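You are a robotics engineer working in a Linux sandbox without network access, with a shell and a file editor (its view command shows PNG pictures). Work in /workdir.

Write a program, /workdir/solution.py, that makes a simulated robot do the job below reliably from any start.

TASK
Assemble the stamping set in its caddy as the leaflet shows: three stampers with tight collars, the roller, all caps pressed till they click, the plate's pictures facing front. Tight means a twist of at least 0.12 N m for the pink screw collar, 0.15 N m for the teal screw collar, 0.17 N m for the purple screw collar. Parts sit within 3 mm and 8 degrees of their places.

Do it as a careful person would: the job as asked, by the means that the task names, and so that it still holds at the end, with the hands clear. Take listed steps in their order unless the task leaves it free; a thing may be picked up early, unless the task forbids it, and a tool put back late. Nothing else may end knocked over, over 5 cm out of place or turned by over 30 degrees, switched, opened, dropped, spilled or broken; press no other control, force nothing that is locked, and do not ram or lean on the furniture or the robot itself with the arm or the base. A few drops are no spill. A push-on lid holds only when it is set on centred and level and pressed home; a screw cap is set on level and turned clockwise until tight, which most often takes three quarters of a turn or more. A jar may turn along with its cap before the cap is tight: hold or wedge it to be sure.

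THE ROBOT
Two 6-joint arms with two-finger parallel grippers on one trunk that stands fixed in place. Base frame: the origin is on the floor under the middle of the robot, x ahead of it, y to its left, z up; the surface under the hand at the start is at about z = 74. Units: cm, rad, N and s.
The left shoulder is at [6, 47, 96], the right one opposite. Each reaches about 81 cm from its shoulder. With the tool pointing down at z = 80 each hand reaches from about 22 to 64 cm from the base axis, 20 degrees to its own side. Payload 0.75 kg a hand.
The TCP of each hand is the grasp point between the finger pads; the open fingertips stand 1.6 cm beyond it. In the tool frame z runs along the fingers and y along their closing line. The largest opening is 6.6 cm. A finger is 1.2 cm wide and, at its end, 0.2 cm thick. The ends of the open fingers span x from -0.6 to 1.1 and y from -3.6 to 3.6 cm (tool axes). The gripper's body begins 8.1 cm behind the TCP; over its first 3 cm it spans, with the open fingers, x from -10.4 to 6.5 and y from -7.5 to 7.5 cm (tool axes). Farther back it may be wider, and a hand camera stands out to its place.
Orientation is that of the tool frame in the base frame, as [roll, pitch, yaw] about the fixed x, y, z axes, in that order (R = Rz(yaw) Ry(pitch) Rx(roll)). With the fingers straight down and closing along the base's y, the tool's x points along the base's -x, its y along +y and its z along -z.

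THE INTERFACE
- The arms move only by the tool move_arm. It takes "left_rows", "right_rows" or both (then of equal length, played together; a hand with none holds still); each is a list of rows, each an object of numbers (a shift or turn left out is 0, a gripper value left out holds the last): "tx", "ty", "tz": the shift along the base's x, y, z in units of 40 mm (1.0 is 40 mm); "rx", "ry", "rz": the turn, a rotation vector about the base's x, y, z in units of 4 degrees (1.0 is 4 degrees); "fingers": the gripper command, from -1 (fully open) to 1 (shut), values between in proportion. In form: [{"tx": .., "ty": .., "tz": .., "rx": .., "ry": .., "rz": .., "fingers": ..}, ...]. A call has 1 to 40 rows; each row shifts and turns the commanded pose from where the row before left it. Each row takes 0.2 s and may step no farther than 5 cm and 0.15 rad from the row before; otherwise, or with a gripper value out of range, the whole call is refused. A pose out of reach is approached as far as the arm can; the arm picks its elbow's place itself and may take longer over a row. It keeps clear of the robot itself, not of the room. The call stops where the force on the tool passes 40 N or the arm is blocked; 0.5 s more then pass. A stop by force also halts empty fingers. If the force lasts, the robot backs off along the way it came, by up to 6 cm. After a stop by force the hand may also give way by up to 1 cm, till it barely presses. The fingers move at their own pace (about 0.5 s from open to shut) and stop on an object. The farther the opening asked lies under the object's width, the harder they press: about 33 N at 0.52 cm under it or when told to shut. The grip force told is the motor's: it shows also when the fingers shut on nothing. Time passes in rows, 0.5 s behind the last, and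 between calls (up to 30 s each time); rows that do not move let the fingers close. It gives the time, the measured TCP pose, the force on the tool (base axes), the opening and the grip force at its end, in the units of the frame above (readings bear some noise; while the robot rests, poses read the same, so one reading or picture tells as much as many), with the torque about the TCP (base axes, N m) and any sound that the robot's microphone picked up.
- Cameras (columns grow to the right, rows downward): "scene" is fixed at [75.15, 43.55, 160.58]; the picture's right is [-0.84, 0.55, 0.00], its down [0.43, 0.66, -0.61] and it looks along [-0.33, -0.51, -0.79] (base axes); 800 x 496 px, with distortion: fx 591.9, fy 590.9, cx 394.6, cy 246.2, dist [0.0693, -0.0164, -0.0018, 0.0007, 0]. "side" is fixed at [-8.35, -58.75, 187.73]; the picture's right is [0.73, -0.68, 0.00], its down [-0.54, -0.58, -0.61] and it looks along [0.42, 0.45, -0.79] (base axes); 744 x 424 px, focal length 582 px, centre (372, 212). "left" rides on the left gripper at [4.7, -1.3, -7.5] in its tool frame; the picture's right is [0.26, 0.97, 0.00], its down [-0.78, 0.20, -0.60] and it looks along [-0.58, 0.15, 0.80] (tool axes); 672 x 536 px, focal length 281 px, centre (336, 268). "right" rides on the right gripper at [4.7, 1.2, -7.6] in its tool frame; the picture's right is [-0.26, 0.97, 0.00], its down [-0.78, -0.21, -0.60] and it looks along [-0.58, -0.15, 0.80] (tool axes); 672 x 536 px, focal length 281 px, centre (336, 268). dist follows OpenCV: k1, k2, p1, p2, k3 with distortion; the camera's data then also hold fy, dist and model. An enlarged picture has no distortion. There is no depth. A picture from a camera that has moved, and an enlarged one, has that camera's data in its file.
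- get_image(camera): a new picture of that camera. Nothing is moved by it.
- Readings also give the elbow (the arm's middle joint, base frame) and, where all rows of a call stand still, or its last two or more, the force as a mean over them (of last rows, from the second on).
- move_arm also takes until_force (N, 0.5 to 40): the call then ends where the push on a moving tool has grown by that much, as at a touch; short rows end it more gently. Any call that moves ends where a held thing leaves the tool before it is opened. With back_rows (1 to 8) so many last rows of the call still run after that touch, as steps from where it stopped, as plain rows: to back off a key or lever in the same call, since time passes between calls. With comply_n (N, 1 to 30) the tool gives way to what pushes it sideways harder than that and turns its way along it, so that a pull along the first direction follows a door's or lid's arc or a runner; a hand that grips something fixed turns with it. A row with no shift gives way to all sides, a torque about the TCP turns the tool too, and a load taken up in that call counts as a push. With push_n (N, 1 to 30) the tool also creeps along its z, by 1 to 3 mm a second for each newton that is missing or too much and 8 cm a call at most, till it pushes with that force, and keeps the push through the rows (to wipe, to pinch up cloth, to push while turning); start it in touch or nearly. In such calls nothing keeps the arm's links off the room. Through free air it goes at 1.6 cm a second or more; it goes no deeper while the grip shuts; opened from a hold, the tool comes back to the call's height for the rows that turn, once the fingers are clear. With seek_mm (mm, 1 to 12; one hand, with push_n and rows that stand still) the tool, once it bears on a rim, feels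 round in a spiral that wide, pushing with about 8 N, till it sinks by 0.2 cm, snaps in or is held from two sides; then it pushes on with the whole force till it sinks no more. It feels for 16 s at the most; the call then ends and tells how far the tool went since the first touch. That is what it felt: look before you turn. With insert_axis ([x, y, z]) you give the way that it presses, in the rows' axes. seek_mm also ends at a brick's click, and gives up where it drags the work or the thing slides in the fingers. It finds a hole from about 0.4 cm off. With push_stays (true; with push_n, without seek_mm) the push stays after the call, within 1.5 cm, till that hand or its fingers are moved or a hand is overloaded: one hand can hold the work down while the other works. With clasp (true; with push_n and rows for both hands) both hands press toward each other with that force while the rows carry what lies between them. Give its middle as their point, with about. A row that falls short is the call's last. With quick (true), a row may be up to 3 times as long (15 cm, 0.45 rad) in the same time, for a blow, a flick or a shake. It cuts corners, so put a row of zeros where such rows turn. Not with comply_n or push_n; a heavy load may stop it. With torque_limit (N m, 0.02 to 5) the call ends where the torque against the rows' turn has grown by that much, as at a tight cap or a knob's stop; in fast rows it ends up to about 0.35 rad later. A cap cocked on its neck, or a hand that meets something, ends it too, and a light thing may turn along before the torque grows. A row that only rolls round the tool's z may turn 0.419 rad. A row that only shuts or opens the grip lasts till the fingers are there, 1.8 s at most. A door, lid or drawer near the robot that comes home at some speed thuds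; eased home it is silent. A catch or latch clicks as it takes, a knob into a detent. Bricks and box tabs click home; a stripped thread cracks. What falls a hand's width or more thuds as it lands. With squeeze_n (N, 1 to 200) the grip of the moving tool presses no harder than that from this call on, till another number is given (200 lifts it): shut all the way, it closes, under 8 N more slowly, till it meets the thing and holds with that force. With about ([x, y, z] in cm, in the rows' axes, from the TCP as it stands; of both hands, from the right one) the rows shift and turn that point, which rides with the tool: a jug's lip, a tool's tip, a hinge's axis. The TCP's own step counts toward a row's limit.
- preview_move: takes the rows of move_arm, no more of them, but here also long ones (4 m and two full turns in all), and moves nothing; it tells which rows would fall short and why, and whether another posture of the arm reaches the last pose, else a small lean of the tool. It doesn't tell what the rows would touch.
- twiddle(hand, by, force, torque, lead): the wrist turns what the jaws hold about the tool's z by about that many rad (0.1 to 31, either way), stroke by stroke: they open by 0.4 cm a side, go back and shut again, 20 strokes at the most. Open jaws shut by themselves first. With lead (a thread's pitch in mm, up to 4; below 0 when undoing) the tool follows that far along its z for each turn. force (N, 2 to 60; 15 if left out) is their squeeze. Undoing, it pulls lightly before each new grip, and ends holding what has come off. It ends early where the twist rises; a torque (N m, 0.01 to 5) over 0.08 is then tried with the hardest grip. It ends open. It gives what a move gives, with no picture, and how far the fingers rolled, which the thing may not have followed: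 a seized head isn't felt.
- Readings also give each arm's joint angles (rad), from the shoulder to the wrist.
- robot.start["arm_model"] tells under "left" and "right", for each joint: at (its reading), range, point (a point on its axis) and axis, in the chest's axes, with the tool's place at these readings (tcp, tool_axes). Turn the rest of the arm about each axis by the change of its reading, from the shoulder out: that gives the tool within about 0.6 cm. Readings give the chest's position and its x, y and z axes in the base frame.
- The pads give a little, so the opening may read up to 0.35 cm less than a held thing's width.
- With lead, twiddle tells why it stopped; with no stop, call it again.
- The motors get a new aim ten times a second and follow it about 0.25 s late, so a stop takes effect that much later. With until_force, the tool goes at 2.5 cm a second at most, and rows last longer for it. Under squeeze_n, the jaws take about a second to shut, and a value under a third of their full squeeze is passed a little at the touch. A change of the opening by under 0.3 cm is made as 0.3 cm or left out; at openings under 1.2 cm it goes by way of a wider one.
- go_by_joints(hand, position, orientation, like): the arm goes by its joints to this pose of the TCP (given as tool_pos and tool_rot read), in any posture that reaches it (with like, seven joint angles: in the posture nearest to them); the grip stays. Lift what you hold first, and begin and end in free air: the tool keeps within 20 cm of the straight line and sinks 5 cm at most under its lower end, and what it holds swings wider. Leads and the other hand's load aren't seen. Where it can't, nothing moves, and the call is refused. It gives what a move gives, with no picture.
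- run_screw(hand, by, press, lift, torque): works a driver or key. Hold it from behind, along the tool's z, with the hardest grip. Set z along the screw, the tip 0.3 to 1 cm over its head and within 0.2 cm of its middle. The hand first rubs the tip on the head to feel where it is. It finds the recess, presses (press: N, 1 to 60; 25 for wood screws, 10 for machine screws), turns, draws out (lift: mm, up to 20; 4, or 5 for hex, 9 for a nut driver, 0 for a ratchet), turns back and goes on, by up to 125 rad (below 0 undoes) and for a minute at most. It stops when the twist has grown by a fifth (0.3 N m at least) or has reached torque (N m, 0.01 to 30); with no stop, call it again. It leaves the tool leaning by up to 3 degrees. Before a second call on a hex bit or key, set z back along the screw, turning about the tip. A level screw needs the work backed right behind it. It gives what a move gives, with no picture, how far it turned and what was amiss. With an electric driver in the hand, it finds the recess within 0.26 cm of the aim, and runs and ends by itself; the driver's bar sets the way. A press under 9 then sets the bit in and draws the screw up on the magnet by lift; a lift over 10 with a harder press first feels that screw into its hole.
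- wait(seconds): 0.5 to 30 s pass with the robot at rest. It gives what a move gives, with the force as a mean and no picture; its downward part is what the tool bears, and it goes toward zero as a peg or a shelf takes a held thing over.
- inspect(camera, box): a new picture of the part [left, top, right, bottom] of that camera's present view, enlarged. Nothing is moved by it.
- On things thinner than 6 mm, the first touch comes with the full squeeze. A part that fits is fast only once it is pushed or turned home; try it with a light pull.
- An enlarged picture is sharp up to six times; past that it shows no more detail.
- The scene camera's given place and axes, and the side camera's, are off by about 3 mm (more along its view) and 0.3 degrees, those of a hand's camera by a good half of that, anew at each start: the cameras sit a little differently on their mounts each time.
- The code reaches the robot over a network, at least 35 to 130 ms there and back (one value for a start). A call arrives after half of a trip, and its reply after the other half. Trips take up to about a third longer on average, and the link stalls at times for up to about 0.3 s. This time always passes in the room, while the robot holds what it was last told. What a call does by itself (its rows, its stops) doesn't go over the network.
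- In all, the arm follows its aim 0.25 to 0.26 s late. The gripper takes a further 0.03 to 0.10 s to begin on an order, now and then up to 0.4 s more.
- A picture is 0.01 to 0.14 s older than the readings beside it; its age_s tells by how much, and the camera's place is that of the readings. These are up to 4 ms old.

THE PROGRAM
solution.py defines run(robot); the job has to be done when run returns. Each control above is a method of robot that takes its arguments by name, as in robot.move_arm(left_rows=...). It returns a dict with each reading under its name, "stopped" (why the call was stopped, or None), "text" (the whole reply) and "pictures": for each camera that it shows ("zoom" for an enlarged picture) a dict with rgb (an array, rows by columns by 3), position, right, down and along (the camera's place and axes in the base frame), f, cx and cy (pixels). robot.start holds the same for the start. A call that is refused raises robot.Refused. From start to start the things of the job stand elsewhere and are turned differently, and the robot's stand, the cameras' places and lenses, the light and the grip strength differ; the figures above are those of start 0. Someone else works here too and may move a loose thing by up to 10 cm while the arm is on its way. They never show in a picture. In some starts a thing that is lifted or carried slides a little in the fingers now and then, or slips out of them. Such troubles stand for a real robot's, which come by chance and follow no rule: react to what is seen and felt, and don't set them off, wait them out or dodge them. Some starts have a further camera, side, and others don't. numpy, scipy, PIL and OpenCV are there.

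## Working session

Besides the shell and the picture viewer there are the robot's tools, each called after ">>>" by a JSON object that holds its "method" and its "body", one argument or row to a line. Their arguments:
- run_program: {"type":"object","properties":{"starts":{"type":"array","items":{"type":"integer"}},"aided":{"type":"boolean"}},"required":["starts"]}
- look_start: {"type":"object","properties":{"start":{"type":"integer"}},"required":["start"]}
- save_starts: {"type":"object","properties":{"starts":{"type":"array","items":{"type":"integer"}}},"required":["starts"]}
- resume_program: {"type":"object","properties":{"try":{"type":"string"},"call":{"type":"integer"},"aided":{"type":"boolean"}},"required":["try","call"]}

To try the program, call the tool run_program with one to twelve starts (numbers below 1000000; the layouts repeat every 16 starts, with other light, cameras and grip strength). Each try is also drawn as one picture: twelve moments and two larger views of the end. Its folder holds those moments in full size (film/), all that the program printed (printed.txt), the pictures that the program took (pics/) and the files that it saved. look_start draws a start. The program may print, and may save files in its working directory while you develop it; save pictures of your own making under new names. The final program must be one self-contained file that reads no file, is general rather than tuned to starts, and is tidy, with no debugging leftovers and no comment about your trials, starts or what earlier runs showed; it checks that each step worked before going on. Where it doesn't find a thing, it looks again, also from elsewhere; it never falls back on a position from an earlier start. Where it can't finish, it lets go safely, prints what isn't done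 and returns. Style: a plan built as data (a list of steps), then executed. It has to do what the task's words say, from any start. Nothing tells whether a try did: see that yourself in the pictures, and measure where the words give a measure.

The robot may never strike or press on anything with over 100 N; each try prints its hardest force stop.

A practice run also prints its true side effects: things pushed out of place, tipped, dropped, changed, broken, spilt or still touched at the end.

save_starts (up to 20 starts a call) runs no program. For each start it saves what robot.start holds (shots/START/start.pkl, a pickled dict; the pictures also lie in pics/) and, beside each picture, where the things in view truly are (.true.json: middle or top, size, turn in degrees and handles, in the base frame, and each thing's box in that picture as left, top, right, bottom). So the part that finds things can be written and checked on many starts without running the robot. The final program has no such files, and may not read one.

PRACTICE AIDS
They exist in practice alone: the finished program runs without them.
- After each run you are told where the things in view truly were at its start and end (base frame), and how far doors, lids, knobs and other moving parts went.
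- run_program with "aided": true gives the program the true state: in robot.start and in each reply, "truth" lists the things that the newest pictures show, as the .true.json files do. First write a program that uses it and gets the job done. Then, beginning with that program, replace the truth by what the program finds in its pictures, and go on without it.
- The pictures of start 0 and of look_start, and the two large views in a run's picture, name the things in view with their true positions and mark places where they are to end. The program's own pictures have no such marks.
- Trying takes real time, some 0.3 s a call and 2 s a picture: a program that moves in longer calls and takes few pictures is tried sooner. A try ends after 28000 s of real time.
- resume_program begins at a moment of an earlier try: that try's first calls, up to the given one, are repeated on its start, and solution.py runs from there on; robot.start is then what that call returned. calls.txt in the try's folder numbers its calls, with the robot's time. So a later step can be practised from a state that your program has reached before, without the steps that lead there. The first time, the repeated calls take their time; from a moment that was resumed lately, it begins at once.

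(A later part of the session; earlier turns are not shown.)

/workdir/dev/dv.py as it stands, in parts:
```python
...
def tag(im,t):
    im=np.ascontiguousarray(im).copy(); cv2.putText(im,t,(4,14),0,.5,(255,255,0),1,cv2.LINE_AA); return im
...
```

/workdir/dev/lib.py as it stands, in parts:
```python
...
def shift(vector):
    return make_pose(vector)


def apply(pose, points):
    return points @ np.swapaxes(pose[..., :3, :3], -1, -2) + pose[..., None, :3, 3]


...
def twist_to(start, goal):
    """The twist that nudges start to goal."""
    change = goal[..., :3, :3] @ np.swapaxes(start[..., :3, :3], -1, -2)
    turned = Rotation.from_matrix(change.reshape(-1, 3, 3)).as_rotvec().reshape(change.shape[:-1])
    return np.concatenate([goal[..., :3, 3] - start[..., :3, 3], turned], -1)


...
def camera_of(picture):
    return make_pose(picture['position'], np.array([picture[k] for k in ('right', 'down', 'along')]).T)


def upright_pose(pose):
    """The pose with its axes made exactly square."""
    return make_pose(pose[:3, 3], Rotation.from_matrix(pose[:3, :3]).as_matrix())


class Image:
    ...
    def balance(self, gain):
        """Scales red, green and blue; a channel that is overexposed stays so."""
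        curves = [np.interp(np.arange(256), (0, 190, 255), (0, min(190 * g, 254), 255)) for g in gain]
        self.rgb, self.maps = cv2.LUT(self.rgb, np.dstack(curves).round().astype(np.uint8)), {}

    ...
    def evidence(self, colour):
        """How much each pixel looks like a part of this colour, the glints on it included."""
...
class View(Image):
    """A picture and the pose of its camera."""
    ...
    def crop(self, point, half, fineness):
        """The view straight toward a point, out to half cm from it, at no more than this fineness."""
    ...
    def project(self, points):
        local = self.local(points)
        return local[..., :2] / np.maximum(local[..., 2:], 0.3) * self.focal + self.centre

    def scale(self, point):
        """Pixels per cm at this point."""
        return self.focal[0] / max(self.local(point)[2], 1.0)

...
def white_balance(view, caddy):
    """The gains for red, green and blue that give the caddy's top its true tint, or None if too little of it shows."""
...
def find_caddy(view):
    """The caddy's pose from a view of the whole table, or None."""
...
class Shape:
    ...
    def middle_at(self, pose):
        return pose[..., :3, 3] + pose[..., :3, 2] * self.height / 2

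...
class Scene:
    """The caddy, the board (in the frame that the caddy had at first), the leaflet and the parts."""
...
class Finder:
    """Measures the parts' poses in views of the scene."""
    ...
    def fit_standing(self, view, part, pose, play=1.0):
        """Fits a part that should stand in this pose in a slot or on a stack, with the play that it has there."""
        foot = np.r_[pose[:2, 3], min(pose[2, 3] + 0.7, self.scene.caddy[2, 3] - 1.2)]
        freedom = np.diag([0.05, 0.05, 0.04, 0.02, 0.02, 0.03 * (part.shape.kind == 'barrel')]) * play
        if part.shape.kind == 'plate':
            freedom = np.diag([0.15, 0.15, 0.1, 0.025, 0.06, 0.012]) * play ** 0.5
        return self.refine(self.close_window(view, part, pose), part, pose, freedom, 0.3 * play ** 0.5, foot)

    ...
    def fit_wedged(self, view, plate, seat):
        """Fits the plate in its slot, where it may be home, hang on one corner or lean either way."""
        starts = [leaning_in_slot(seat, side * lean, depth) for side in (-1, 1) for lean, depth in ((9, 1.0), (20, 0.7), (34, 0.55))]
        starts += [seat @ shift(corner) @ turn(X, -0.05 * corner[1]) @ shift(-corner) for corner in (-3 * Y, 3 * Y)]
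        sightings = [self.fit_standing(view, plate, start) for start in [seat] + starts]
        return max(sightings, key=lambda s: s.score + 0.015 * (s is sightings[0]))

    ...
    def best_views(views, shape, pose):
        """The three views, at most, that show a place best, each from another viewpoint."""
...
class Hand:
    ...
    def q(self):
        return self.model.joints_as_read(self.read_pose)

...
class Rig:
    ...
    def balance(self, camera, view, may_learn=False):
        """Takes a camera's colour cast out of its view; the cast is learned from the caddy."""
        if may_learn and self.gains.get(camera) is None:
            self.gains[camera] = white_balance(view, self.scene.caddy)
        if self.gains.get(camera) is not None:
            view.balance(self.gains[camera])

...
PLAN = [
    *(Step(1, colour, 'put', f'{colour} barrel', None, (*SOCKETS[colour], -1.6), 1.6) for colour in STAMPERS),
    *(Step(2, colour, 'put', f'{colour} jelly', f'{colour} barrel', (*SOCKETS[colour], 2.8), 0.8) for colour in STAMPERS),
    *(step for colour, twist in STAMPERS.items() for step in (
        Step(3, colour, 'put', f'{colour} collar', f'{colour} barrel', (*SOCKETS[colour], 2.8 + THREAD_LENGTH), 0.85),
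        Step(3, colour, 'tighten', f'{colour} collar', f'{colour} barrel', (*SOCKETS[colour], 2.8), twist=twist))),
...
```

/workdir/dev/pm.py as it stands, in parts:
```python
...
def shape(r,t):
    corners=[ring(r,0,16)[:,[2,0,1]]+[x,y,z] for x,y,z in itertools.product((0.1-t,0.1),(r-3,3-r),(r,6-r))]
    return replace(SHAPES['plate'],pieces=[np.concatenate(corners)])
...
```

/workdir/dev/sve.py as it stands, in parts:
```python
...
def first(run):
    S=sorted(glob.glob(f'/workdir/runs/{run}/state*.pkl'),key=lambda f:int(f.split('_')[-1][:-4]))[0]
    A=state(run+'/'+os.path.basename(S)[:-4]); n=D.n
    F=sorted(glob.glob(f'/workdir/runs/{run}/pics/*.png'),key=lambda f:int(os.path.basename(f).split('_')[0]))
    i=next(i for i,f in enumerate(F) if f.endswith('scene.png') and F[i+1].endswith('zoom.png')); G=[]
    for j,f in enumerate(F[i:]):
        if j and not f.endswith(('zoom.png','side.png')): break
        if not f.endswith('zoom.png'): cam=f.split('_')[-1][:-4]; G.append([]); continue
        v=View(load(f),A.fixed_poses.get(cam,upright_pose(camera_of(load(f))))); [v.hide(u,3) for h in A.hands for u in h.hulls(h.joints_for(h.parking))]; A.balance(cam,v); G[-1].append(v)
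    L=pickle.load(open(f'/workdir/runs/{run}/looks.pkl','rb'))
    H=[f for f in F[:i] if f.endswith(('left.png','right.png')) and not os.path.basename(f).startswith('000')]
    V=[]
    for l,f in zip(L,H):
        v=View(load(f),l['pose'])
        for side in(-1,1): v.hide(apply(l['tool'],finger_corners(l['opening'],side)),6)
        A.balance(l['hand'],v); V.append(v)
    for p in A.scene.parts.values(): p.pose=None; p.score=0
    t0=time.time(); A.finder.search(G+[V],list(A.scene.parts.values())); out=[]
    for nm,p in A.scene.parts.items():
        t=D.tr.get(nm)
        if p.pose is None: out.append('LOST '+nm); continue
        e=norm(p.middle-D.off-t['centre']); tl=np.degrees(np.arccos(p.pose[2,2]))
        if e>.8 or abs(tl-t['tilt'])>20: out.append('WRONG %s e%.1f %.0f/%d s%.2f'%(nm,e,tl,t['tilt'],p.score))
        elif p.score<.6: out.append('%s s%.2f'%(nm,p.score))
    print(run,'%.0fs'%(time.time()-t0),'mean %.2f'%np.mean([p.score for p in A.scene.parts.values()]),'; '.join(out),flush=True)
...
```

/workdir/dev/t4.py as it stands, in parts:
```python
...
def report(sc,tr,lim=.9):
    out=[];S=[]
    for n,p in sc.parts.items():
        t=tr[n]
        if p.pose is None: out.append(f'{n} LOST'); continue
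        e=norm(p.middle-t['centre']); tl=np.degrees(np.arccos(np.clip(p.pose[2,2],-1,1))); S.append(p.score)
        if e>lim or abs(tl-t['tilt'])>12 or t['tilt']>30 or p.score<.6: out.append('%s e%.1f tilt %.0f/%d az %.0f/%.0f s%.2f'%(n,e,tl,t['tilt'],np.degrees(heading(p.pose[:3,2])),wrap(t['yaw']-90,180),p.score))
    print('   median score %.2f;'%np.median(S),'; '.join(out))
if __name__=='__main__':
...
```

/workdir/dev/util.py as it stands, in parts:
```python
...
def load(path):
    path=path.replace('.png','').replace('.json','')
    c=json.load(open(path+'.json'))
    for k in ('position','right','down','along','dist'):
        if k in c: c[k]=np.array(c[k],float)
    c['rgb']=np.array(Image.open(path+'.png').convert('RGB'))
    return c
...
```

```bash
cd /workdir; cat src/60_rig.py; cat dev/rl.py; cat dev/lv.py
```

```text
# ---------------------------------------------------------------- moving about and looking

# Views for a hand: the pad's place in the caddy's frame, and the tool's tilt, roll and swing in degrees.
# They are given for the left hand and mirrored for the right.
CALIBRATION_VIEWS = (((-12, 10, 20), 10, 0, 0), ((-6, 6, 14), 25, -40, 10), ((-8, 12, 13), 10, 50, 0),
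                     ((-2, 2, 13), 35, 0, -20), ((-8, 16, 13), 0, -80, 0), ((-10, 0, 13), 20, 40, 0))
SEARCH_VIEWS = (((-8, 22, 24), 15, -30, 0), ((2, 24, 22), 35, 0, 0), ((-4, 34, 18), 10, 0, 0),
                ((-16, 24, 22), 0, 60, 0), ((-16, 2, 24), 10, 0, 0), ((0, 4, 18), 30, 0, 0))
# A hand parks this far from its shoulder and this high, swung inward by one of these angles.
PARKING_REACH, PARKING_HEIGHT, PARKING_ANGLES = 27.5, 104.0, (71, 20, 0)
TABLE_SPOTS = np.array(list(itertools.product(range(26, 70, 2), range(-44, 36, 2), [TABLE_HEIGHT + 2])))
FIXED_CAMERA_DOUBT = np.diag([0.4] * 3 + [0.006] * 3)


class Rig:
    """The two hands and the cameras in the scene."""

    def __init__(self, robot):
        self.link = Link(robot)
        self.hands = [Hand(self.link, name) for name in ('left', 'right')]
        self.fixed_cameras = [name for name in ('scene', 'side') if name in robot.start['pictures']]
        self.scene, self.finder, self.fixed_poses, self.gains = None, None, {}, {}
        self.caddy_touched = False

    def prepare(self):
        """Finds the caddy, calibrates both arms on it and finds the parts."""
        caddy = self.search_caddy()
        self.scene = Scene(caddy)
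        self.finder = Finder(self.scene)
        views = self.tour(CALIBRATION_VIEWS)
        if not all(hand.model.calibrated for hand in self.hands):
            views += self.tour(SEARCH_VIEWS + CALIBRATION_VIEWS)
        self.scene.leaflet = find_leaflet(views, caddy)
        self.survey(self.overview() + [views])

    def parking_poses(self, hand):
        """The poses in which a hand may park, first those that hide least of the table from the fixed cameras."""
        def hidden(pose):
            shares = []
            for picture in (self.link.robot.start['pictures'][camera] for camera in self.fixed_cameras):
                view = View(picture, camera_of(picture))
                for hull in hand.hulls(hand.joints_for(pose)):
                    view.hide(hull, 1)
                shares.append(view.sample(1 - view.clear, view.project(TABLE_SPOTS)).mean())
            return round(10 * (shares[0] + sum(shares)))

        foot = np.r_[hand.model.shoulder[:2], PARKING_HEIGHT]
        azimuths = -hand.left * rad(PARKING_ANGLES)
        return sorted(shift(foot + PARKING_REACH * compass(azimuths)) @ tool_frame(azimuths, 0.0), key=hidden)

    def search_caddy(self):
        """Parks the hands so that a fixed camera sees the caddy, and gives its pose."""
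        for hand in self.hands:
            hand.anchor()
            hand.set_fingers(FULL_OPENING)
        for poses in zip(*map(self.parking_poses, self.hands)):
            for hand, pose in zip(self.hands, poses):
                hand.follow([hand.joints_for(pose)])
                hand.parking, hand.parked = pose, True
            for camera in self.fixed_cameras:
                caddy = find_caddy(self.fixed_view(camera))
                if caddy is not None:
                    return caddy
        raise Trouble('the caddy is not to be seen')

    def travel(self, hand, goal):
        """Goes by the joints to a pose, rising on the way as little as keeps the hand and its load clear."""
        for other in self.hands:
            if other is not hand:
                self.park(other)
        self.swing(hand, goal)

    def park(self, hand):
        if not hand.parked:
            self.swing(hand, hand.parking)
            hand.parked = True

    def swing(self, hand, goal):
        points, wanted = gripper_points(hand.opening), 4.5
        if hand.part:
            points, wanted = np.r_[points, apply(hand.hold, hand.part.shape.points[::3])], 2.0
        hand.fix, hand.trim = np.eye(4), 0.3 * hand.trim
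        ends = np.array([hand.intent, hand.joints_for(goal)])
        for lift in np.arange(0, 0.5, 0.03):
            high = lifted(ends, lift)
            swept = apply(hand.model.tool(np.linspace(*high, 30)), points)
            if min(self.scene.to_obstacles(swept, [hand.part], wanted).min(), self.scene.over_ground(swept).min()) >= wanted:
                break
        for corner, speed in ((high[0], 2.0), (high[1], 3.0), (ends[1], 2.0)):
            if np.abs(corner - hand.intent).max() > 0.002:
                hand.follow([corner], speed)
        hand.restate()

    def hide_arms(self, view, hands, margin):
        for hand in hands:
            for hull in hand.hulls(hand.q):
                view.hide(hull, margin)

    def balance(self, camera, view, may_learn=False):
        """Takes a camera's colour cast out of its view; the cast is learned from the caddy."""
        if may_learn and self.gains.get(camera) is None:
            self.gains[camera] = white_balance(view, self.scene.caddy)
        if self.gains.get(camera) is not None:
            view.balance(self.gains[camera])

    def fixed_view(self, camera):
        picture = self.link.picture(camera)
        view = View(picture, self.fixed_poses.get(camera, upright_pose(camera_of(picture))))
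        self.hide_arms(view, self.hands, 1)
        return view

    def tiles(self, camera):
        """Enlarged views of the board and the table round it."""
        whole, tiles = self.fixed_view(camera), []
        if camera in self.fixed_poses:
            self.follow_caddy(whole, 0.02 * FIXED_CAMERA_DOUBT, 1.5)
            self.caddy_touched = False
        elif self.register(whole, FIXED_CAMERA_DOUBT, untouched=True, least=0.5):
            self.fixed_poses[camera] = whole.pose
        self.balance(camera, whole, may_learn=True)
        for x, y in itertools.product((-17, 8), (-29, 0, 29)):
            pixels = whole.project(apply(self.scene.board, np.array([x, y, 0]) + BOX_CORNERS * [15, 18, 3.2]))
            low, high = np.maximum(pixels.min(0), 0), np.minimum(pixels.max(0), whole.clear.shape[::-1])
            if (high - low).min() > 20:
                tiles.append(View(self.link.picture(camera, np.r_[low, high]), whole.pose))
                self.hide_arms(tiles[-1], self.hands, 3)
                self.balance(camera, tiles[-1])
        return tiles

    def free_of_parts(self, view):
        mask = view.clear.copy()
        self.scene.cover(view, self.scene.standing(), 0.25, mask)
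        for box in (PLATE_HOLDER, HANDLE_BLOCK):
            self.scene.cover_box(view, self.scene.fixture(box), 0.2, mask)
        return mask

    def register(self, view, doubt, untouched=False, least=LEAST_SUPPORT):
        """Corrects a view's pose, off by the doubt's twists, by the caddy; gives the fit if it holds."""
        mask = self.free_of_parts(view)
        fit = fit_caddy(view, self.scene.caddy, doubt, mask, untouched)
        if self.caddy_touched and fit.count > 45:
            if fit.support < 0.8 and self.follow_caddy(view, doubt, 0.5):
                fit = fit_caddy(view, self.scene.caddy, doubt, mask)
            self.caddy_touched = fit.support < SURE_SUPPORT
        if fit.count < 25 or fit.support < least:
            return None
        view.pose, view.registered = self.scene.caddy @ inv(fit.pose) @ view.pose, True
        return fit

    def follow_caddy(self, view, doubt, reach):
        """Looks whether the caddy has slid, by about this reach."""
        freedom = np.c_[doubt, sliding_freedom(view, self.scene.caddy, reach)]
        fit = fit_caddy(view, self.scene.caddy, freedom, self.free_of_parts(view))
        slid = fit.count > 45 and fit.support > SURE_SUPPORT and norm(twist_to(fit.pose, self.scene.caddy) * [1, 1, 0, 0, 0, 12]) > 0.25
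        if slid:
            self.scene.slide_caddy(fit.pose)
        return slid

    def look(self, hand):
        """A view from a hand's camera; where it shows the caddy, it also tells where the hand truly is."""
        picture, q = self.link.picture(hand.name), hand.q
        pose, covariance = hand.model.predict(q)
        view = View(picture, pose)
        for side in (-1, 1):
            view.hide(apply(hand.model.tool(q), finger_corners(hand.opening, side)), 6)
        self.hide_arms(view, [other for other in self.hands if other is not hand], 3)
        if hand.part:
            hand.part.pose = hand.model.tool(q) @ hand.hold
        untouched = not any(part.pose is not None for part in self.scene.parts.values())
        fit = self.register(view, np.linalg.cholesky(covariance), untouched, SURE_SUPPORT if untouched else LEAST_SUPPORT)
        if fit:
            hand.model.learn(q, view.pose, fit.information)
            hand.fix = view.pose @ inv(hand.model.predict(q)[0])
        else:
            view.pose = hand.fix @ pose
        self.balance(hand.name, view, may_learn=view.registered)
        if hand.part:
            hand.part.pose = hand.pose @ hand.hold
        return view

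    def tour(self, stations):
        views = []
        for hand in self.hands:
            for place, tilt, roll, swing in stations:
                spot = apply(self.scene.board, np.array([place]) * [1, hand.left, 1])[0]
                azimuth = heading(spot - hand.model.shoulder) + rad(swing) * hand.left
                pose = shift(spot) @ tool_frame(azimuth, rad(tilt), rad(roll) * hand.left) @ shift(-PAD)
                if within_limits(hand.model.solve(pose)):
                    self.travel(hand, pose)
                    known, view = len(hand.model.sightings), self.look(hand)
                    if hand.model.calibrated or len(hand.model.sightings) > known:
                        views.append(view)
        return views

    def overview(self):
        """The enlarged views of each fixed camera, with both hands out of the way."""
        for hand in self.hands:
            self.park(hand)
        return [self.tiles(camera) for camera in self.fixed_cameras]

    def survey(self, groups):
        """Checks that the loose parts are where they were, and searches for those that are not."""
        loose = [part for part in self.scene.parts.values() if not part.placed]
        for part in loose:
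            if part.pose is not None:
                part.score = self.finder.confirm(sum(groups, []), part, part.pose).score
        self.finder.search(groups, loose)
        if any(part.pose is None or part.score < LEAST_SCORE + 0.08 for part in loose):
            self.finder.search([self.tour(SEARCH_VIEWS), *groups], loose)
        for part in loose:
            if part.pose is None and part.berths:
                part.pose = part.berths[-1]

    def locate(self, hand, part):
        """Measures a loose part from close by; if it has been moved, looks for it round there."""
        view, was = self.look(hand), part.middle
        sighting = self.finder.identify(view, part, was, 2.0, thorough=True)
        unchanged = self.finder.fit_resting(view, part, part.pose, 1.0)
        surely = part.score > 0.85 and part.shape.colour != 'pale'
        trust = 0.05 if part.tumbled else 0.35 if part.pose[2, 2] > 0.9 or surely else 0.15
        if unchanged.score + trust * max(part.score - 0.4, 0) > sighting.score:
            sighting = unchanged
        if sighting.score < FAIR_SCORE:
            part.pose = None
            elsewhere = [self.finder.identify(view, part, seed, 1.5 + 0.35 * part.shape.height, thorough=True)
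                         for seed in self.finder.seeds(view, part.shape.colour) if norm(seed - was) < 14]
            sighting = max([sighting] + [s for s in elsewhere if s.score > FAIR_SCORE], key=lambda s: s.score)
        if sighting.score < LEAST_SCORE:
            raise Trouble(f'the {part.name} is not where it was')
        part.pose, part.score = sighting.pose, max(sighting.score, part.score * (sighting is unchanged))

    def measure_held(self, hand, view, grounded=False):
        """Measures how a part sits in the fingers; it may have slid, or nodded about the line between the pads."""
        part, tool = hand.part, hand.pose
        axis, closing, pad = part.pose[:3, 2], tool[:3, 1], apply(tool, PAD[None])[0]
        crop = self.finder.close_window(view, part, part.pose)
        spin = 0.0 if part.shape.kind != 'barrel' else 0.12 if grounded else 0.03
        askew = (0.04 if grounded else 0.012) + 0.3 * abs(axis @ closing)

        def nodded(angle):
            return shift(pad) @ turn(closing, angle) @ shift(-pad) @ part.pose

        def fit(starts, shifts, nod, reach):
            turns = np.c_[closing * nod, axis * spin, np.cross(axis, closing) * askew]
            freedom = np.block([[shifts, np.zeros((3, 3))], [np.zeros((3, 3)), turns]])
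            return max((self.finder.refine(crop, part, start, freedom, reach, pad) for start in starts), key=lambda s: s.score)

        sliding = tool[:3, :3] * [0.3, 0.1, 0.3]
        if grounded:
            sighting = fit([part.pose], np.diag([0.2, 0.2, 0.06]), 0.05, 0.45)
        else:
            sighting = fit([part.pose], tool[:3, :3] * 0.05, 0.07 if part.shape.kind == 'plate' else 0.025, 0.25)
        if spin and (grounded or hand.bumped):
            spun = fit(sighting.pose @ turn(Z, rad(np.array([-15, 15, 30]))), tool[:3, :3] * 0.1, 0.04, 0.3)
            sighting = spun if spun.score > sighting.score + 0.08 else sighting
        if grounded or sighting.score < hand.hold_score - 0.03:
            free = grounded or hand.bumped
            starts = nodded([0.0, -0.25, 0.25] if free and part.shape.kind != 'plate' else [0.0])
            slid = fit(starts, sliding, 0.12 if free else 0.05, 0.6)
            sighting = slid if slid.score > sighting.score + (0.05 if hand.bumped else 0.09) else sighting
        if not grounded and sighting.score < hand.hold_score - 0.15:
            falling = unit(closing * closing[2] - Z)
            starts = [shift(drop * falling) @ pose for drop in np.arange(0, 2.1, 0.4) for pose in nodded(np.arange(-4, 5) * 0.15)]
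            unlike = self.finder.unlike(crop, part)
            slid = fit(sorted(starts, key=lambda pose: -overlap(crop, part.shape, pose, unlike))[:5], sliding, 0.08, 0.45)
            sighting = slid if slid.score > sighting.score + 0.14 else sighting
        if sighting.score > 0.3:
            part.pose, hand.hold = sighting.pose, inv(tool) @ sighting.pose
        if grounded:
            hand.first_hold, hand.hold_score = hand.hold, 0.0
        hand.hold_score = max(sighting.score, hand.hold_score)
        hand.hold_in_doubt = sighting.score < 0.45 * hand.hold_score and sighting.support < 0.45
        return sighting


from dv import *
from util import load
def looks(run):
    d=glob.glob(f'/workdir/runs/{run}*')[0]; L=pickle.load(open(d+'/looks.pkl','rb'))
    import os
    F=sorted([f for f in glob.glob(d+'/pics/*.png') if f.endswith(('left.png','right.png')) and not os.path.basename(f).startswith('000')],key=lambda f:int(os.path.basename(f).split('_')[0]))
    if len(F)!=len(L): print('pics',len(F),'looks',len(L))
    for l,f in zip(L[::-1],F[::-1]): l['file']=f
    G={}
    for l in L:
        if l.get('gain') is None and G.get(l['hand']) is None: G[l['hand']]=white_balance(lview(l),l['caddy'])
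    for l in L:
        if l.get('gain') is None: l['gain']=G.get(l['hand'])
    return L
def lview(l):
    f=l['file']
    v=View(load(f),l['pose'])
    for side in(-1,1): v.hide(apply(l['tool'],finger_corners(l['opening'],side)),6)
    if l.get('gain') is not None: v.balance(l['gain'])
    return v
def lscene(l):
    sc=Scene(l['caddy']); sc.leaflet=l['leaflet']
    for n,(pose,pl,s) in l['parts'].items(): p=sc.parts[n]; p.pose,p.placed,p.score=pose,pl,s
    return sc
def drawpart(im,v,shape,pose,col=(0,255,0)):
    for _,px in outlines(v,shape,pose): cv2.polylines(im,[np.round(px*16).astype(np.int32)],True,col,1,cv2.LINE_AA,4)
    return im
def up(im,k): return cv2.resize(im,None,fx=k,fy=k,interpolation=cv2.INTER_CUBIC)
from rl import *
import sys
# lv.py PART RUN:N ... : crops round a part with its believed pose
name=sys.argv[1].replace('_',' '); ims=[]
for a in sys.argv[2:]:
    run,n=a.split(':'); L=looks(run); l=min(L,key=lambda l:abs(l['n']-int(n))); v=lview(l); sc=lscene(l); p=sc.parts[name]
    t=l['truth'][name]; c=np.array(t['centre'])+l['off']
    crop=v.crop(c,6,26); im=np.ascontiguousarray(np.clip(crop.rgb,0,255).astype(np.uint8))
    ev=(np.clip(crop.evidence(p.shape.colour),0,1)*255).astype(np.uint8)[...,None].repeat(3,2)
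    if p.pose is not None: drawpart(ev,crop,p.shape,p.pose)
    ims.append(np.vstack([tag(im,a+' #%d'%l['n']),ev])); print(l['n'],l['gain'])
cv2.imwrite('/workdir/tmp/a.png',np.hstack(ims)[...,::-1])
```

```bash
cd /workdir/dev; cat dv.py | head -40; cat util.py | head -30; cat pv.py; cat rec.py | head -120
```

```text
from lib import *
import pickle,time,glob,json
from util import load,truth,sheet
np.set_printoptions(precision=2,suppress=True,linewidth=200)
def dots(im,uv,col=(0,255,0),r=1.):
    for u in np.clip(uv,-1e3,1e4): cv2.circle(im,(int(u[0]*16),int(u[1]*16)),int(16*r),col,-1,cv2.LINE_AA,4)
    return im
def shot(s,cam='scene'):
    p=pickle.load(open(f'/workdir/shots/{s}/start.pkl','rb'))['pictures'][cam]
    return View(p,upright_pose(camera_of(p)))
def pics(run):
    P=pickle.load(open(glob.glob(f'/workdir/runs/{run:03d}_*/pics.pkl')[0],'rb'))
    for p in P: p['pic']['rgb']=cv2.imdecode(p['pic']['png'],1)
    return P
def tag(im,t):
    im=np.ascontiguousarray(im).copy(); cv2.putText(im,t,(4,14),0,.5,(255,255,0),1,cv2.LINE_AA); return im
def rpics(d):
    P=pickle.load(open(f'/workdir/runs/{d}/pics.pkl','rb'))
    for p in P: p['pic']['rgb']=cv2.imdecode(p['pic']['png'],1)
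    return P
import json, numpy as np, cv2, pickle, glob
from PIL import Image
def load(path):
    path=path.replace('.png','').replace('.json','')
    c=json.load(open(path+'.json'))
    for k in ('position','right','down','along','dist'):
        if k in c: c[k]=np.array(c[k],float)
    c['rgb']=np.array(Image.open(path+'.png').convert('RGB'))
    return c
def Rc(c): return np.array([c['right'],c['down'],c['along']]).T
def K(c): return np.array([[c['f'],0,c['cx']],[0,c.get('fy',c['f']),c['cy']],[0,0,1.]])
def ray(c,uv):
    uv=np.array(uv,float).reshape(-1,1,2)
    n=cv2.undistortPoints(uv,K(c),c.get('dist',np.zeros(5))).reshape(-1,2)
    return np.c_[n,np.ones(len(n))]@Rc(c).T
def onz(c,uv,z):
    d=ray(c,uv); t=(z-c['position'][2])/d[:,2]
    return c['position']+d*t[:,None]
def proj(c,P):
    P=(np.array(P,float).reshape(-1,3)-c['position'])@Rc(c)
    return cv2.projectPoints(P,np.zeros(3),np.zeros(3),K(c),c.get('dist',np.zeros(5)))[0].reshape(-1,2)
def truth(s):
    T={}
    for f in glob.glob(f'/workdir/shots/{s}/pics/*.true.json'):
        for t in json.load(open(f))['things']: T[t['name']]=t
    return T
def ortho(c,z,x0,x1,y0,y1,s):
    # picture: up = +x, left = +y
    xs=x1-(np.arange(int((x1-x0)*s))+.5)/s; ys=y1-(np.arange(int((y1-y0)*s))+.5)/s
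    X,Y=np.meshgrid(xs,ys,indexing='ij')
from rl import *
import sys
ims=[]
for a in sys.argv[1:]:
    run,n=a.split(':'); L=looks(run); i=[k for k,l in enumerate(L) if l['n']==int(n)][0]; l=L[i]
    v=lview(l); sh=SHAPES['plate']
    nxt=L[i+1] if i+1<len(L) and L[i+1]['held'] else l
    pose=l['tool']@nxt['hold']
    px=v.project(apply(pose,sh.points)); lo=np.maximum(px.min(0)-40,0).astype(int); hi=(px.max(0)+40).astype(int)
    im=up(v.rgb,4)
    h=cv2.convexHull(((px+.5)*4-.5).astype(np.float32)).reshape(-1,2)
    cv2.polylines(im,[np.round(h*16).astype(np.int32)],True,(255,0,0),1,cv2.LINE_AA,4)
    im=im[lo[1]*4:hi[1]*4,lo[0]*4:hi[0]*4]
    ims.append(tag(np.ascontiguousarray(im),a))
H=max(i.shape[0] for i in ims)
cv2.imwrite('/workdir/tmp/a.png',np.hstack([np.pad(i,((0,H-i.shape[0]),(0,4),(0,0))) for i in ims])[...,::-1])
import pickle, time, json, traceback, os
np.set_printoptions(precision=2, suppress=True, linewidth=220)
NAMES={'pink stamper barrel':'pink barrel','teal stamper barrel':'teal barrel','purple stamper barrel':'purple barrel','small jelly head':'pink jelly','medium jelly head':'teal jelly','large jelly head':'purple jelly','pink screw collar':'pink collar','teal screw collar':'teal collar','purple screw collar':'purple collar','pink dust cap':'pink cap','teal dust cap':'teal cap','purple dust cap':'purple cap','roller handle':'handle','refill roll':'roll','yellow end cap':'end cap','winter picture plate':'plate'}
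class D:
    busy=None; dirty=set(); n=0; tr={}; looks=[]; log=None; A=None; off=np.zeros(3); cfg={}; troubles=[]; notes=[]
def say(*a): print(*a,file=D.log,flush=True)
def wrapm(cls,name,before=None,after=None):
    raw=cls.__dict__[name]; static=isinstance(raw,staticmethod); f=getattr(cls,name)
    def g(*a,**k):
        if before: before(*a,**k)
        r=f(*a,**k)
        if after: after(r,*a,**k)
        return r
    setattr(cls,name,staticmethod(g) if static else g)
def terr(part,pose=None):
    t=D.tr.get(part.name); pose=part.pose if pose is None else pose
    if not t or pose is None: return ''
    e=part.shape.middle_at(pose)-D.off-t['centre']; s=' err %s tilt %.0f/%d'%(e,np.degrees(np.arccos(np.clip(pose[2,2],-1,1))),t['tilt'])
    if part.shape.kind=='barrel' and t['tilt']<30: s+=' dyaw %.0f'%wrap(np.degrees(heading(pose[:3,0]))-t['yaw']-30,60)
    return s
def on_call(r,link,control,**k):
    D.n+=1
    if 'truth' in r:
        for t in r['truth']:
            n=NAMES.get(t['name'],t['name']); o=D.tr.get(n); D.tr[n]=t
            if o and n!=D.busy and n not in D.dirty and (norm(np.subtract(t['centre'],o['centre']))>.45 or abs(t['tilt']-o['tilt'])>10): say('   #%d MOVED'%D.n,n,o['centre'],o['tilt'],'->',t['centre'],t['tilt'])
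            if n!=D.busy: D.dirty.discard(n)
    h=[l for l in r.get('text','').split('\n') if l.startswith('heard') or 'short' in l]
    if r.get('stopped') or h: say('   #%d'%D.n,control,'STOP' if r.get('stopped') else '',(r.get('stopped') or '')[:70],[(r[s+'_contact_force'],np.round(r[s+'_joint angles'],2)) for s in('left','right') if s+' hand' in (r.get('stopped') or '')] or '',' / '.join(h)[:150])
wrapm(Link,'call',after=on_call)
def snapshot(A): return {n:(None if p.pose is None else p.pose.copy(),p.placed,p.score) for n,p in A.scene.parts.items()}
def on_look(v,A,h):
    D.looks.append(dict(n=D.n,hand=h.name,pose=v.pose,tool=h.pose,opening=h.opening,parts=snapshot(A),truth=dict(D.tr),caddy=A.scene.caddy,leaflet=A.scene.leaflet,held=h.part and h.part.name,off=D.off,q=h.q,gain=A.gains.get(h.name),hold=h.hold if h.part else None))
    e=twist_to(h.model.predict(h.q)[0],v.pose)
    if not h.model.sightings or not np.allclose(h.model.sightings[-1][0],h.q): say('   #%d look %s: not registered'%(D.n,h.name))
    elif norm(e[:3])>.25: say('   #%d look %s fix'%(D.n,h.name),e[:3],np.degrees(e[3:]))
wrapm(Rig,'look',after=on_look)
wrapm(Scene,'slide_caddy',lambda S,p: say('   #%d caddy slid'%D.n,twist_to(S.caddy,p)))
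def on_caddy(A,*a,**k):
    c=A.scene.board[:3,3]; D.off=c-np.r_[np.round((c[:2]-[53.5,-2])/5)*5+[53.5,-2],77.2]; D.t=time.time()
def on_survey(r,A,*a,**k):
    say(' #%d survey %.0fs'%(D.n,time.time()-D.t),'caddy',A.scene.caddy[:3,3],'leaflet',None if A.scene.leaflet is None else A.scene.leaflet[:2,3])
    for n,p in A.scene.parts.items():
        t=D.tr.get(n)
        if p.placed: continue
        if p.pose is None: say('    LOST',n,t and t['centre'])
        elif p.score<.7 or p.pose[2,2]<.98 or (t and norm(p.middle-D.off-t['centre'])>.6): say('    %s %s s%.2f az %.0f'%(n,p.middle,p.score,np.degrees(heading(p.pose[:3,2]))),terr(p))
wrapm(Rig,'survey',on_caddy,on_survey)
wrapm(Rig,'locate',after=lambda r,A,h,p,*a,**k: say('  #%d locate s%.2f'%(D.n,p.score),p.middle,terr(p)))
wrapm(Rig,'measure_held',after=lambda r,A,h,v,**k: say('  #%d held s%.2f sup%.2f w%.2f'%(D.n,r.score,r.support,h.opening),'foot',h.hold[:3,3],'slide %.1f'%h.slide if h.slide>.3 else '',terr(h.part)))
import sys
def caller(k=3): return sys._getframe(k).f_code.co_name
def on_fit(r,F,v,p,pose,*a,**k):
    if caller() in('stray','tighten','measure_seated','judge','<genexpr>'): say('  #%d %s %s s%.2f sup%.2f moved'%(D.n,caller(),p.name,r.score,r.support),r.pose[:3,3]-pose[:3,3],terr(p,r.pose))
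wrapm(Finder,'fit_standing',after=on_fit); wrapm(Finder,'fit_berthed',after=on_fit)
def on_pick(A,p,*a): D.busy=p.name; D.dirty.add(p.name)
wrapm(Assembler,'pick',on_pick)
wrapm(Assembler,'drag',on_pick,lambda r,A,p,g,m,pose: say('  #%d dragged'%D.n,p.middle,'w%.2f'%g.hand.opening))
def on_down(r,h,T,rise):
    e=(apply(h.pose,PAD[None])-apply(T,PAD[None]))[0]
    if norm(e)>.25 or D.cfg.get('verbose'): say('  #%d down'%D.n,e,h.q,'F',h.reading('contact_force'))
wrapm(Assembler,'come_down',after=on_down)
wrapm(Assembler,'back_off',lambda A:setattr(D,'busy',None))
def resid(h):
    m,half=sticking(h.intent); return ((h.q-(h.aim+m-h.side*half))*1e3).round()
def after_restate(r,h):
    if D.cfg.get('verbose') or not r or abs(resid(h)-D.r0).max()>12: say('     restate',r,h.name,D.r0,'->',resid(h))
wrapm(Hand,'restate',lambda h:setattr(D,'r0',resid(h)),after_restate)
def tool_text(h,T): return '%s tilt %.0f az %.0f camz %.1f q %s'%(h.name,np.degrees(np.arccos(-T[2,2])),np.degrees(heading(T[:3,2])),T[2,0],h.solve(T))
wrapm(Route,'choose_grasp',lambda R:setattr(D,'t',time.time()),lambda g,R: say('  grasp',tool_text(g.hand,g.tool),'h%.1f'%g.grip.height,'skew %.0f'%np.degrees(g.grip.skew) if g.grip.skew else '','rise %.1f'%g.rise,len(R.places),'%.1fs'%(time.time()-D.t)))
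wrapm(Route,'choose_place',after=lambda r,R,h,g,P: say('  place','NONE' if r[0] is None else ('seat' if r[0].is_seat else 'rest %s up %s v%.1f'%(r[1][:3,3],r[1][:3,2],r[0].value))+' '+tool_text(h,r[1]@inv(h.hold))))
_land=Hand.land
def land(h,goal,point=PAD,*a,**k):
    n=D.n; _land(h,goal,point,*a,**k); e=(apply(h.pose,point[None])-apply(goal,point[None]))[0]
    if norm(e[:2])>.15 or D.cfg.get('verbose'): say('     land',(D.n-n)//2,e,'trim',(h.trim*1e3).round())
Hand.land=land
def on_insert(A,h,P,g):
    D.notes.clear(); D.g=g; t=D.tr.get(h.part.name)
    say('  #%d insert from'%D.n,(h.pose@h.hold)[:3,3]-g[:3,3],np.degrees(twist_to(g,h.pose@h.hold)[3:]).round(1),'true',t and np.array(t['centre'])+D.off-h.part.shape.middle_at(g))
def inserted(r,A,h,P,g):
    say('  #%d INS %s %s %.2f'%(D.n,h.part.name,'seat' if P.is_seat else 'rest',r),'F',h.reading('contact_force').round(0),'|',' | '.join(D.notes)); D.notes.clear()
wrapm(Assembler,'insert',on_insert,inserted)
wrapm(Assembler,'sweep_in',lambda A,h,P,g,s:on_insert(A,h,P,g),lambda r,A,h,P,g,s:inserted(r,A,h,P,g))
wrapm(Assembler,'lower',after=lambda r,h,g,height,tw=0,push=0: D.notes.append(('PUSH ' if push else '')+'%.0f'%(100*(r-height))+' d%.0f,%.0f'%tuple(100*((h.pose@h.hold)[:2,3]-g[:2,3]))+(' tw%.0f'%np.degrees(tw) if tw else '')))
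wrapm(Assembler,'line_up',after=lambda r,*a: r is None and say('  #%d NOT LINED UP'%D.n))
wrapm(Assembler,'resistance',after=lambda r,h: D.notes.append('%.2f'%r))
def on_stroke(r,A,h,c,*a): say('  #%d stroke %.0f w%.2f'%(D.n,np.degrees(A.turned[c]),h.opening),' '.join(D.notes),'TIGHT' if r else ''); D.notes.clear()
wrapm(Assembler,'stroke',lambda *a:D.notes.clear(),on_stroke)
wrapm(Assembler,'inspect',after=lambda v,A,s: say('  #%d inspect'%D.n,v.registered,v.eye))
wrapm(Assembler,'guide_home',after=lambda r,A,h,s: say('  #%d guided w%.2f pad'%(D.n,h.opening),apply(inv(A.seat_of(s))@h.pose,PAD[None])[0],'F',h.reading('contact_force')))
wrapm(Assembler,'push_down',after=lambda r,A,spot,*a,**k: say('  #%d pushed'%D.n,spot,r.name))
wrapm(Finder,'fit_wedged',after=lambda r,F,v,p,seat: say('  #%d wedged s%.2f'%(D.n,r.score),p.shape.middle_at(inv(seat)@r.pose)-3*Z,np.degrees(twist_to(seat,r.pose)[3:5]).round(),terr(p,r.pose)))
def save_state(A,i):
    hs=[({k:v for k,v in h.__dict__.items() if k not in('link','model','part')},h.model.__dict__) for h in A.hands]
    pickle.dump((D.n,hs,A.scene.caddy,A.scene.leaflet,snapshot(A),[PLAN.index(s) for s in A.done],{p.name:v for p,v in A.turned.items()},A.fixed_cameras,D.off,D.tr,[p.name for p in A.fast],{n:p.berths for n,p in A.scene.parts.items()},A.fixed_poses,A.scene.board,A.gains),open(f'state{i}_{D.n}.pkl','wb'))
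def load_state(robot,path):
    D.n,hs,cad,lf,snap,done,turned,cams,D.off,D.tr,*more=pickle.load(open(path,'rb'))
    A=Assembler.__new__(Assembler); A.link=Link(robot); A.hands=[]; A.fixed_cameras=cams
    for a,b in hs:
        h=Hand.__new__(Hand); h.__dict__.update(a); h.__dict__.setdefault('parking',shift([15,21.*h.left,104])@tool_frame(-h.left*rad(71),0.)); h.link=A.link; h.part=None; h.hold_score=0; h.bumped=False; h.model=ArmModel.__new__(ArmModel); h.model.__dict__.update(b); A.hands.append(h)
    A.scene=Scene(cad); A.scene.leaflet=lf; A.finder=Finder(A.scene)
    for n,(pose,pl,sc) in snap.items(): p=A.scene.parts[n]; p.pose,p.placed,p.score=pose,pl,sc
    A.tries=Counter(); A.caddy_touched=True; A.misfits=set()
    for n in CFG.get('tumbled',[]): A.scene.parts[n].tumbled=True
    A.fast={A.scene.parts[n] for n in (more[0] if more else [])}
    if more:
        for n,b in more[1].items(): A.scene.parts[n].berths=b
    A.fixed_poses={}; A.gains=more[4] if len(more)>4 else {}
    if len(more)>2: A.fixed_poses,A.scene.board=more[2:4]
    A.done={PLAN[i] for i in done}; A.turned={A.scene.parts[n]:v for n,v in turned.items()}; A.prepare=lambda:None
    return A
class Halt(Exception): pass
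def wrap_action(name):
    f=getattr(Assembler,name)
    def g(A,step):
        i=PLAN.index(step)
        if i<D.cfg.get('first',0) or i in D.cfg.get('skip',[]): return
        if step.stage>D.cfg.get('last',99): raise Halt()
        D.busy=step.part if name!='put' else None; save_state(A,i); say('STEP %d %s %s #%d t%.0f'%(i,name,step.part,D.n,A.link.reading['time']))
        try: f(A,step)
```

```bash
cd /workdir/dev; cat > wd.py <<'EOF'
from dv import *
import sys,os
from rl import drawpart,up
# wd.py RUN N_whole ... : plate fits in the tiles that follow a whole fixed view
run=sys.argv[1]; d=f'/workdir/runs/{run}/pics/'
F={int(os.path.basename(f).split('_')[0]):f for f in glob.glob(d+'*.png') if not os.path.basename(f).startswith('000')}
ims=[]
for n in map(int,sys.argv[2:]):
    cam=F[n].split('_')[-1][:-4]
    p0=load(d+'000_'+cam+'.png'); v0=View(p0,upright_pose(camera_of(p0))); caddy=find_caddy(v0)
    p=load(F[n]); v=View(p,upright_pose(camera_of(p)))
    if caddy is None: caddy=find_caddy(v)
    sc=Scene(caddy); fi=Finder(sc); gain=white_balance(v,caddy)
    for s in PLAN:
        if s.part!='plate': q=sc.parts[s.part]; q.pose=caddy@shift(s.seat); q.placed=True
    seat=caddy@shift(PLAN[-1].seat); pl=sc.parts['plate']; pl.pose=seat
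    tiles=[]
    for k in range(1,7):
        if n+k in F and 'zoom' in F[n+k]:
            t=View(load(F[n+k]),v.pose); t.balance(gain); tiles.append(t)
    t=fi.best_views(tiles,pl.shape,seat)[0]
    r=fi.fit_wedged(t,pl,seat); h=fi.fit_standing(t,pl,seat)
    print(n,cam,'score %.2f'%r.score,apply(r.pose,3*np.array([-Y,Y]))[:,2]-seat[2,3],np.degrees(twist_to(seat,r.pose)[3:]),'| home start %.2f'%h.score,apply(h.pose,3*np.array([-Y,Y]))[:,2]-seat[2,3], 'scale',t.scale(seat[:3,3]))
    c=t.crop(pl.shape.middle_at(seat),7,26); im=np.ascontiguousarray(np.clip(c.rgb,0,255).astype(np.uint8))
    ev=(np.clip(c.evidence('blue'),0,1)*255).astype(np.uint8)[...,None].repeat(3,2)
    hull=cv2.convexHull(c.project(apply(r.pose,pl.shape.points)).astype(np.float32)); cv2.polylines(ev,[np.round(hull*16).astype(np.int32)],True,(0,255,0),1,cv2.LINE_AA,4)
    ims.append(cv2.resize(np.vstack([tag(im,'%d %s'%(n,cam)),ev]),(400,800)))
cv2.imwrite('/workdir/tmp/a.png',np.hstack(ims)[...,::-1])
EOF
ls ../runs/051_start1007/pics | sort -n | grep -E "scene|side" | grep png | tail -7 | tr '\n' ' '; python wd.py 051_start1007 1343 1350 1374 1381
```

```text
066_side.png 1343_scene.png 1350_side.png 1374_scene.png 1381_side.png 1388_scene.png 1395_side.png 1343 scene score 0.95 [0.04 0.91] [ 8.31 -2.16 -0.04] | home start 0.93 [-0.08  0.09] scale 12.855493043204339
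1350 side score 0.60 [0.09 0.96] [ 8.33 -0.42 -0.66] | home start 0.30 [0.02 0.39] scale 10.439767199629042
1374 scene score 0.95 [0.07 0.94] [ 8.34  2.17 -0.02] | home start 0.93 [0.  0.1] scale 12.855493043204339
1381 side score 0.59 [-0.09  1.16] [12.07  3.62  0.45] | home start 0.26 [0.02 0.45] scale 10.439936147595851
```

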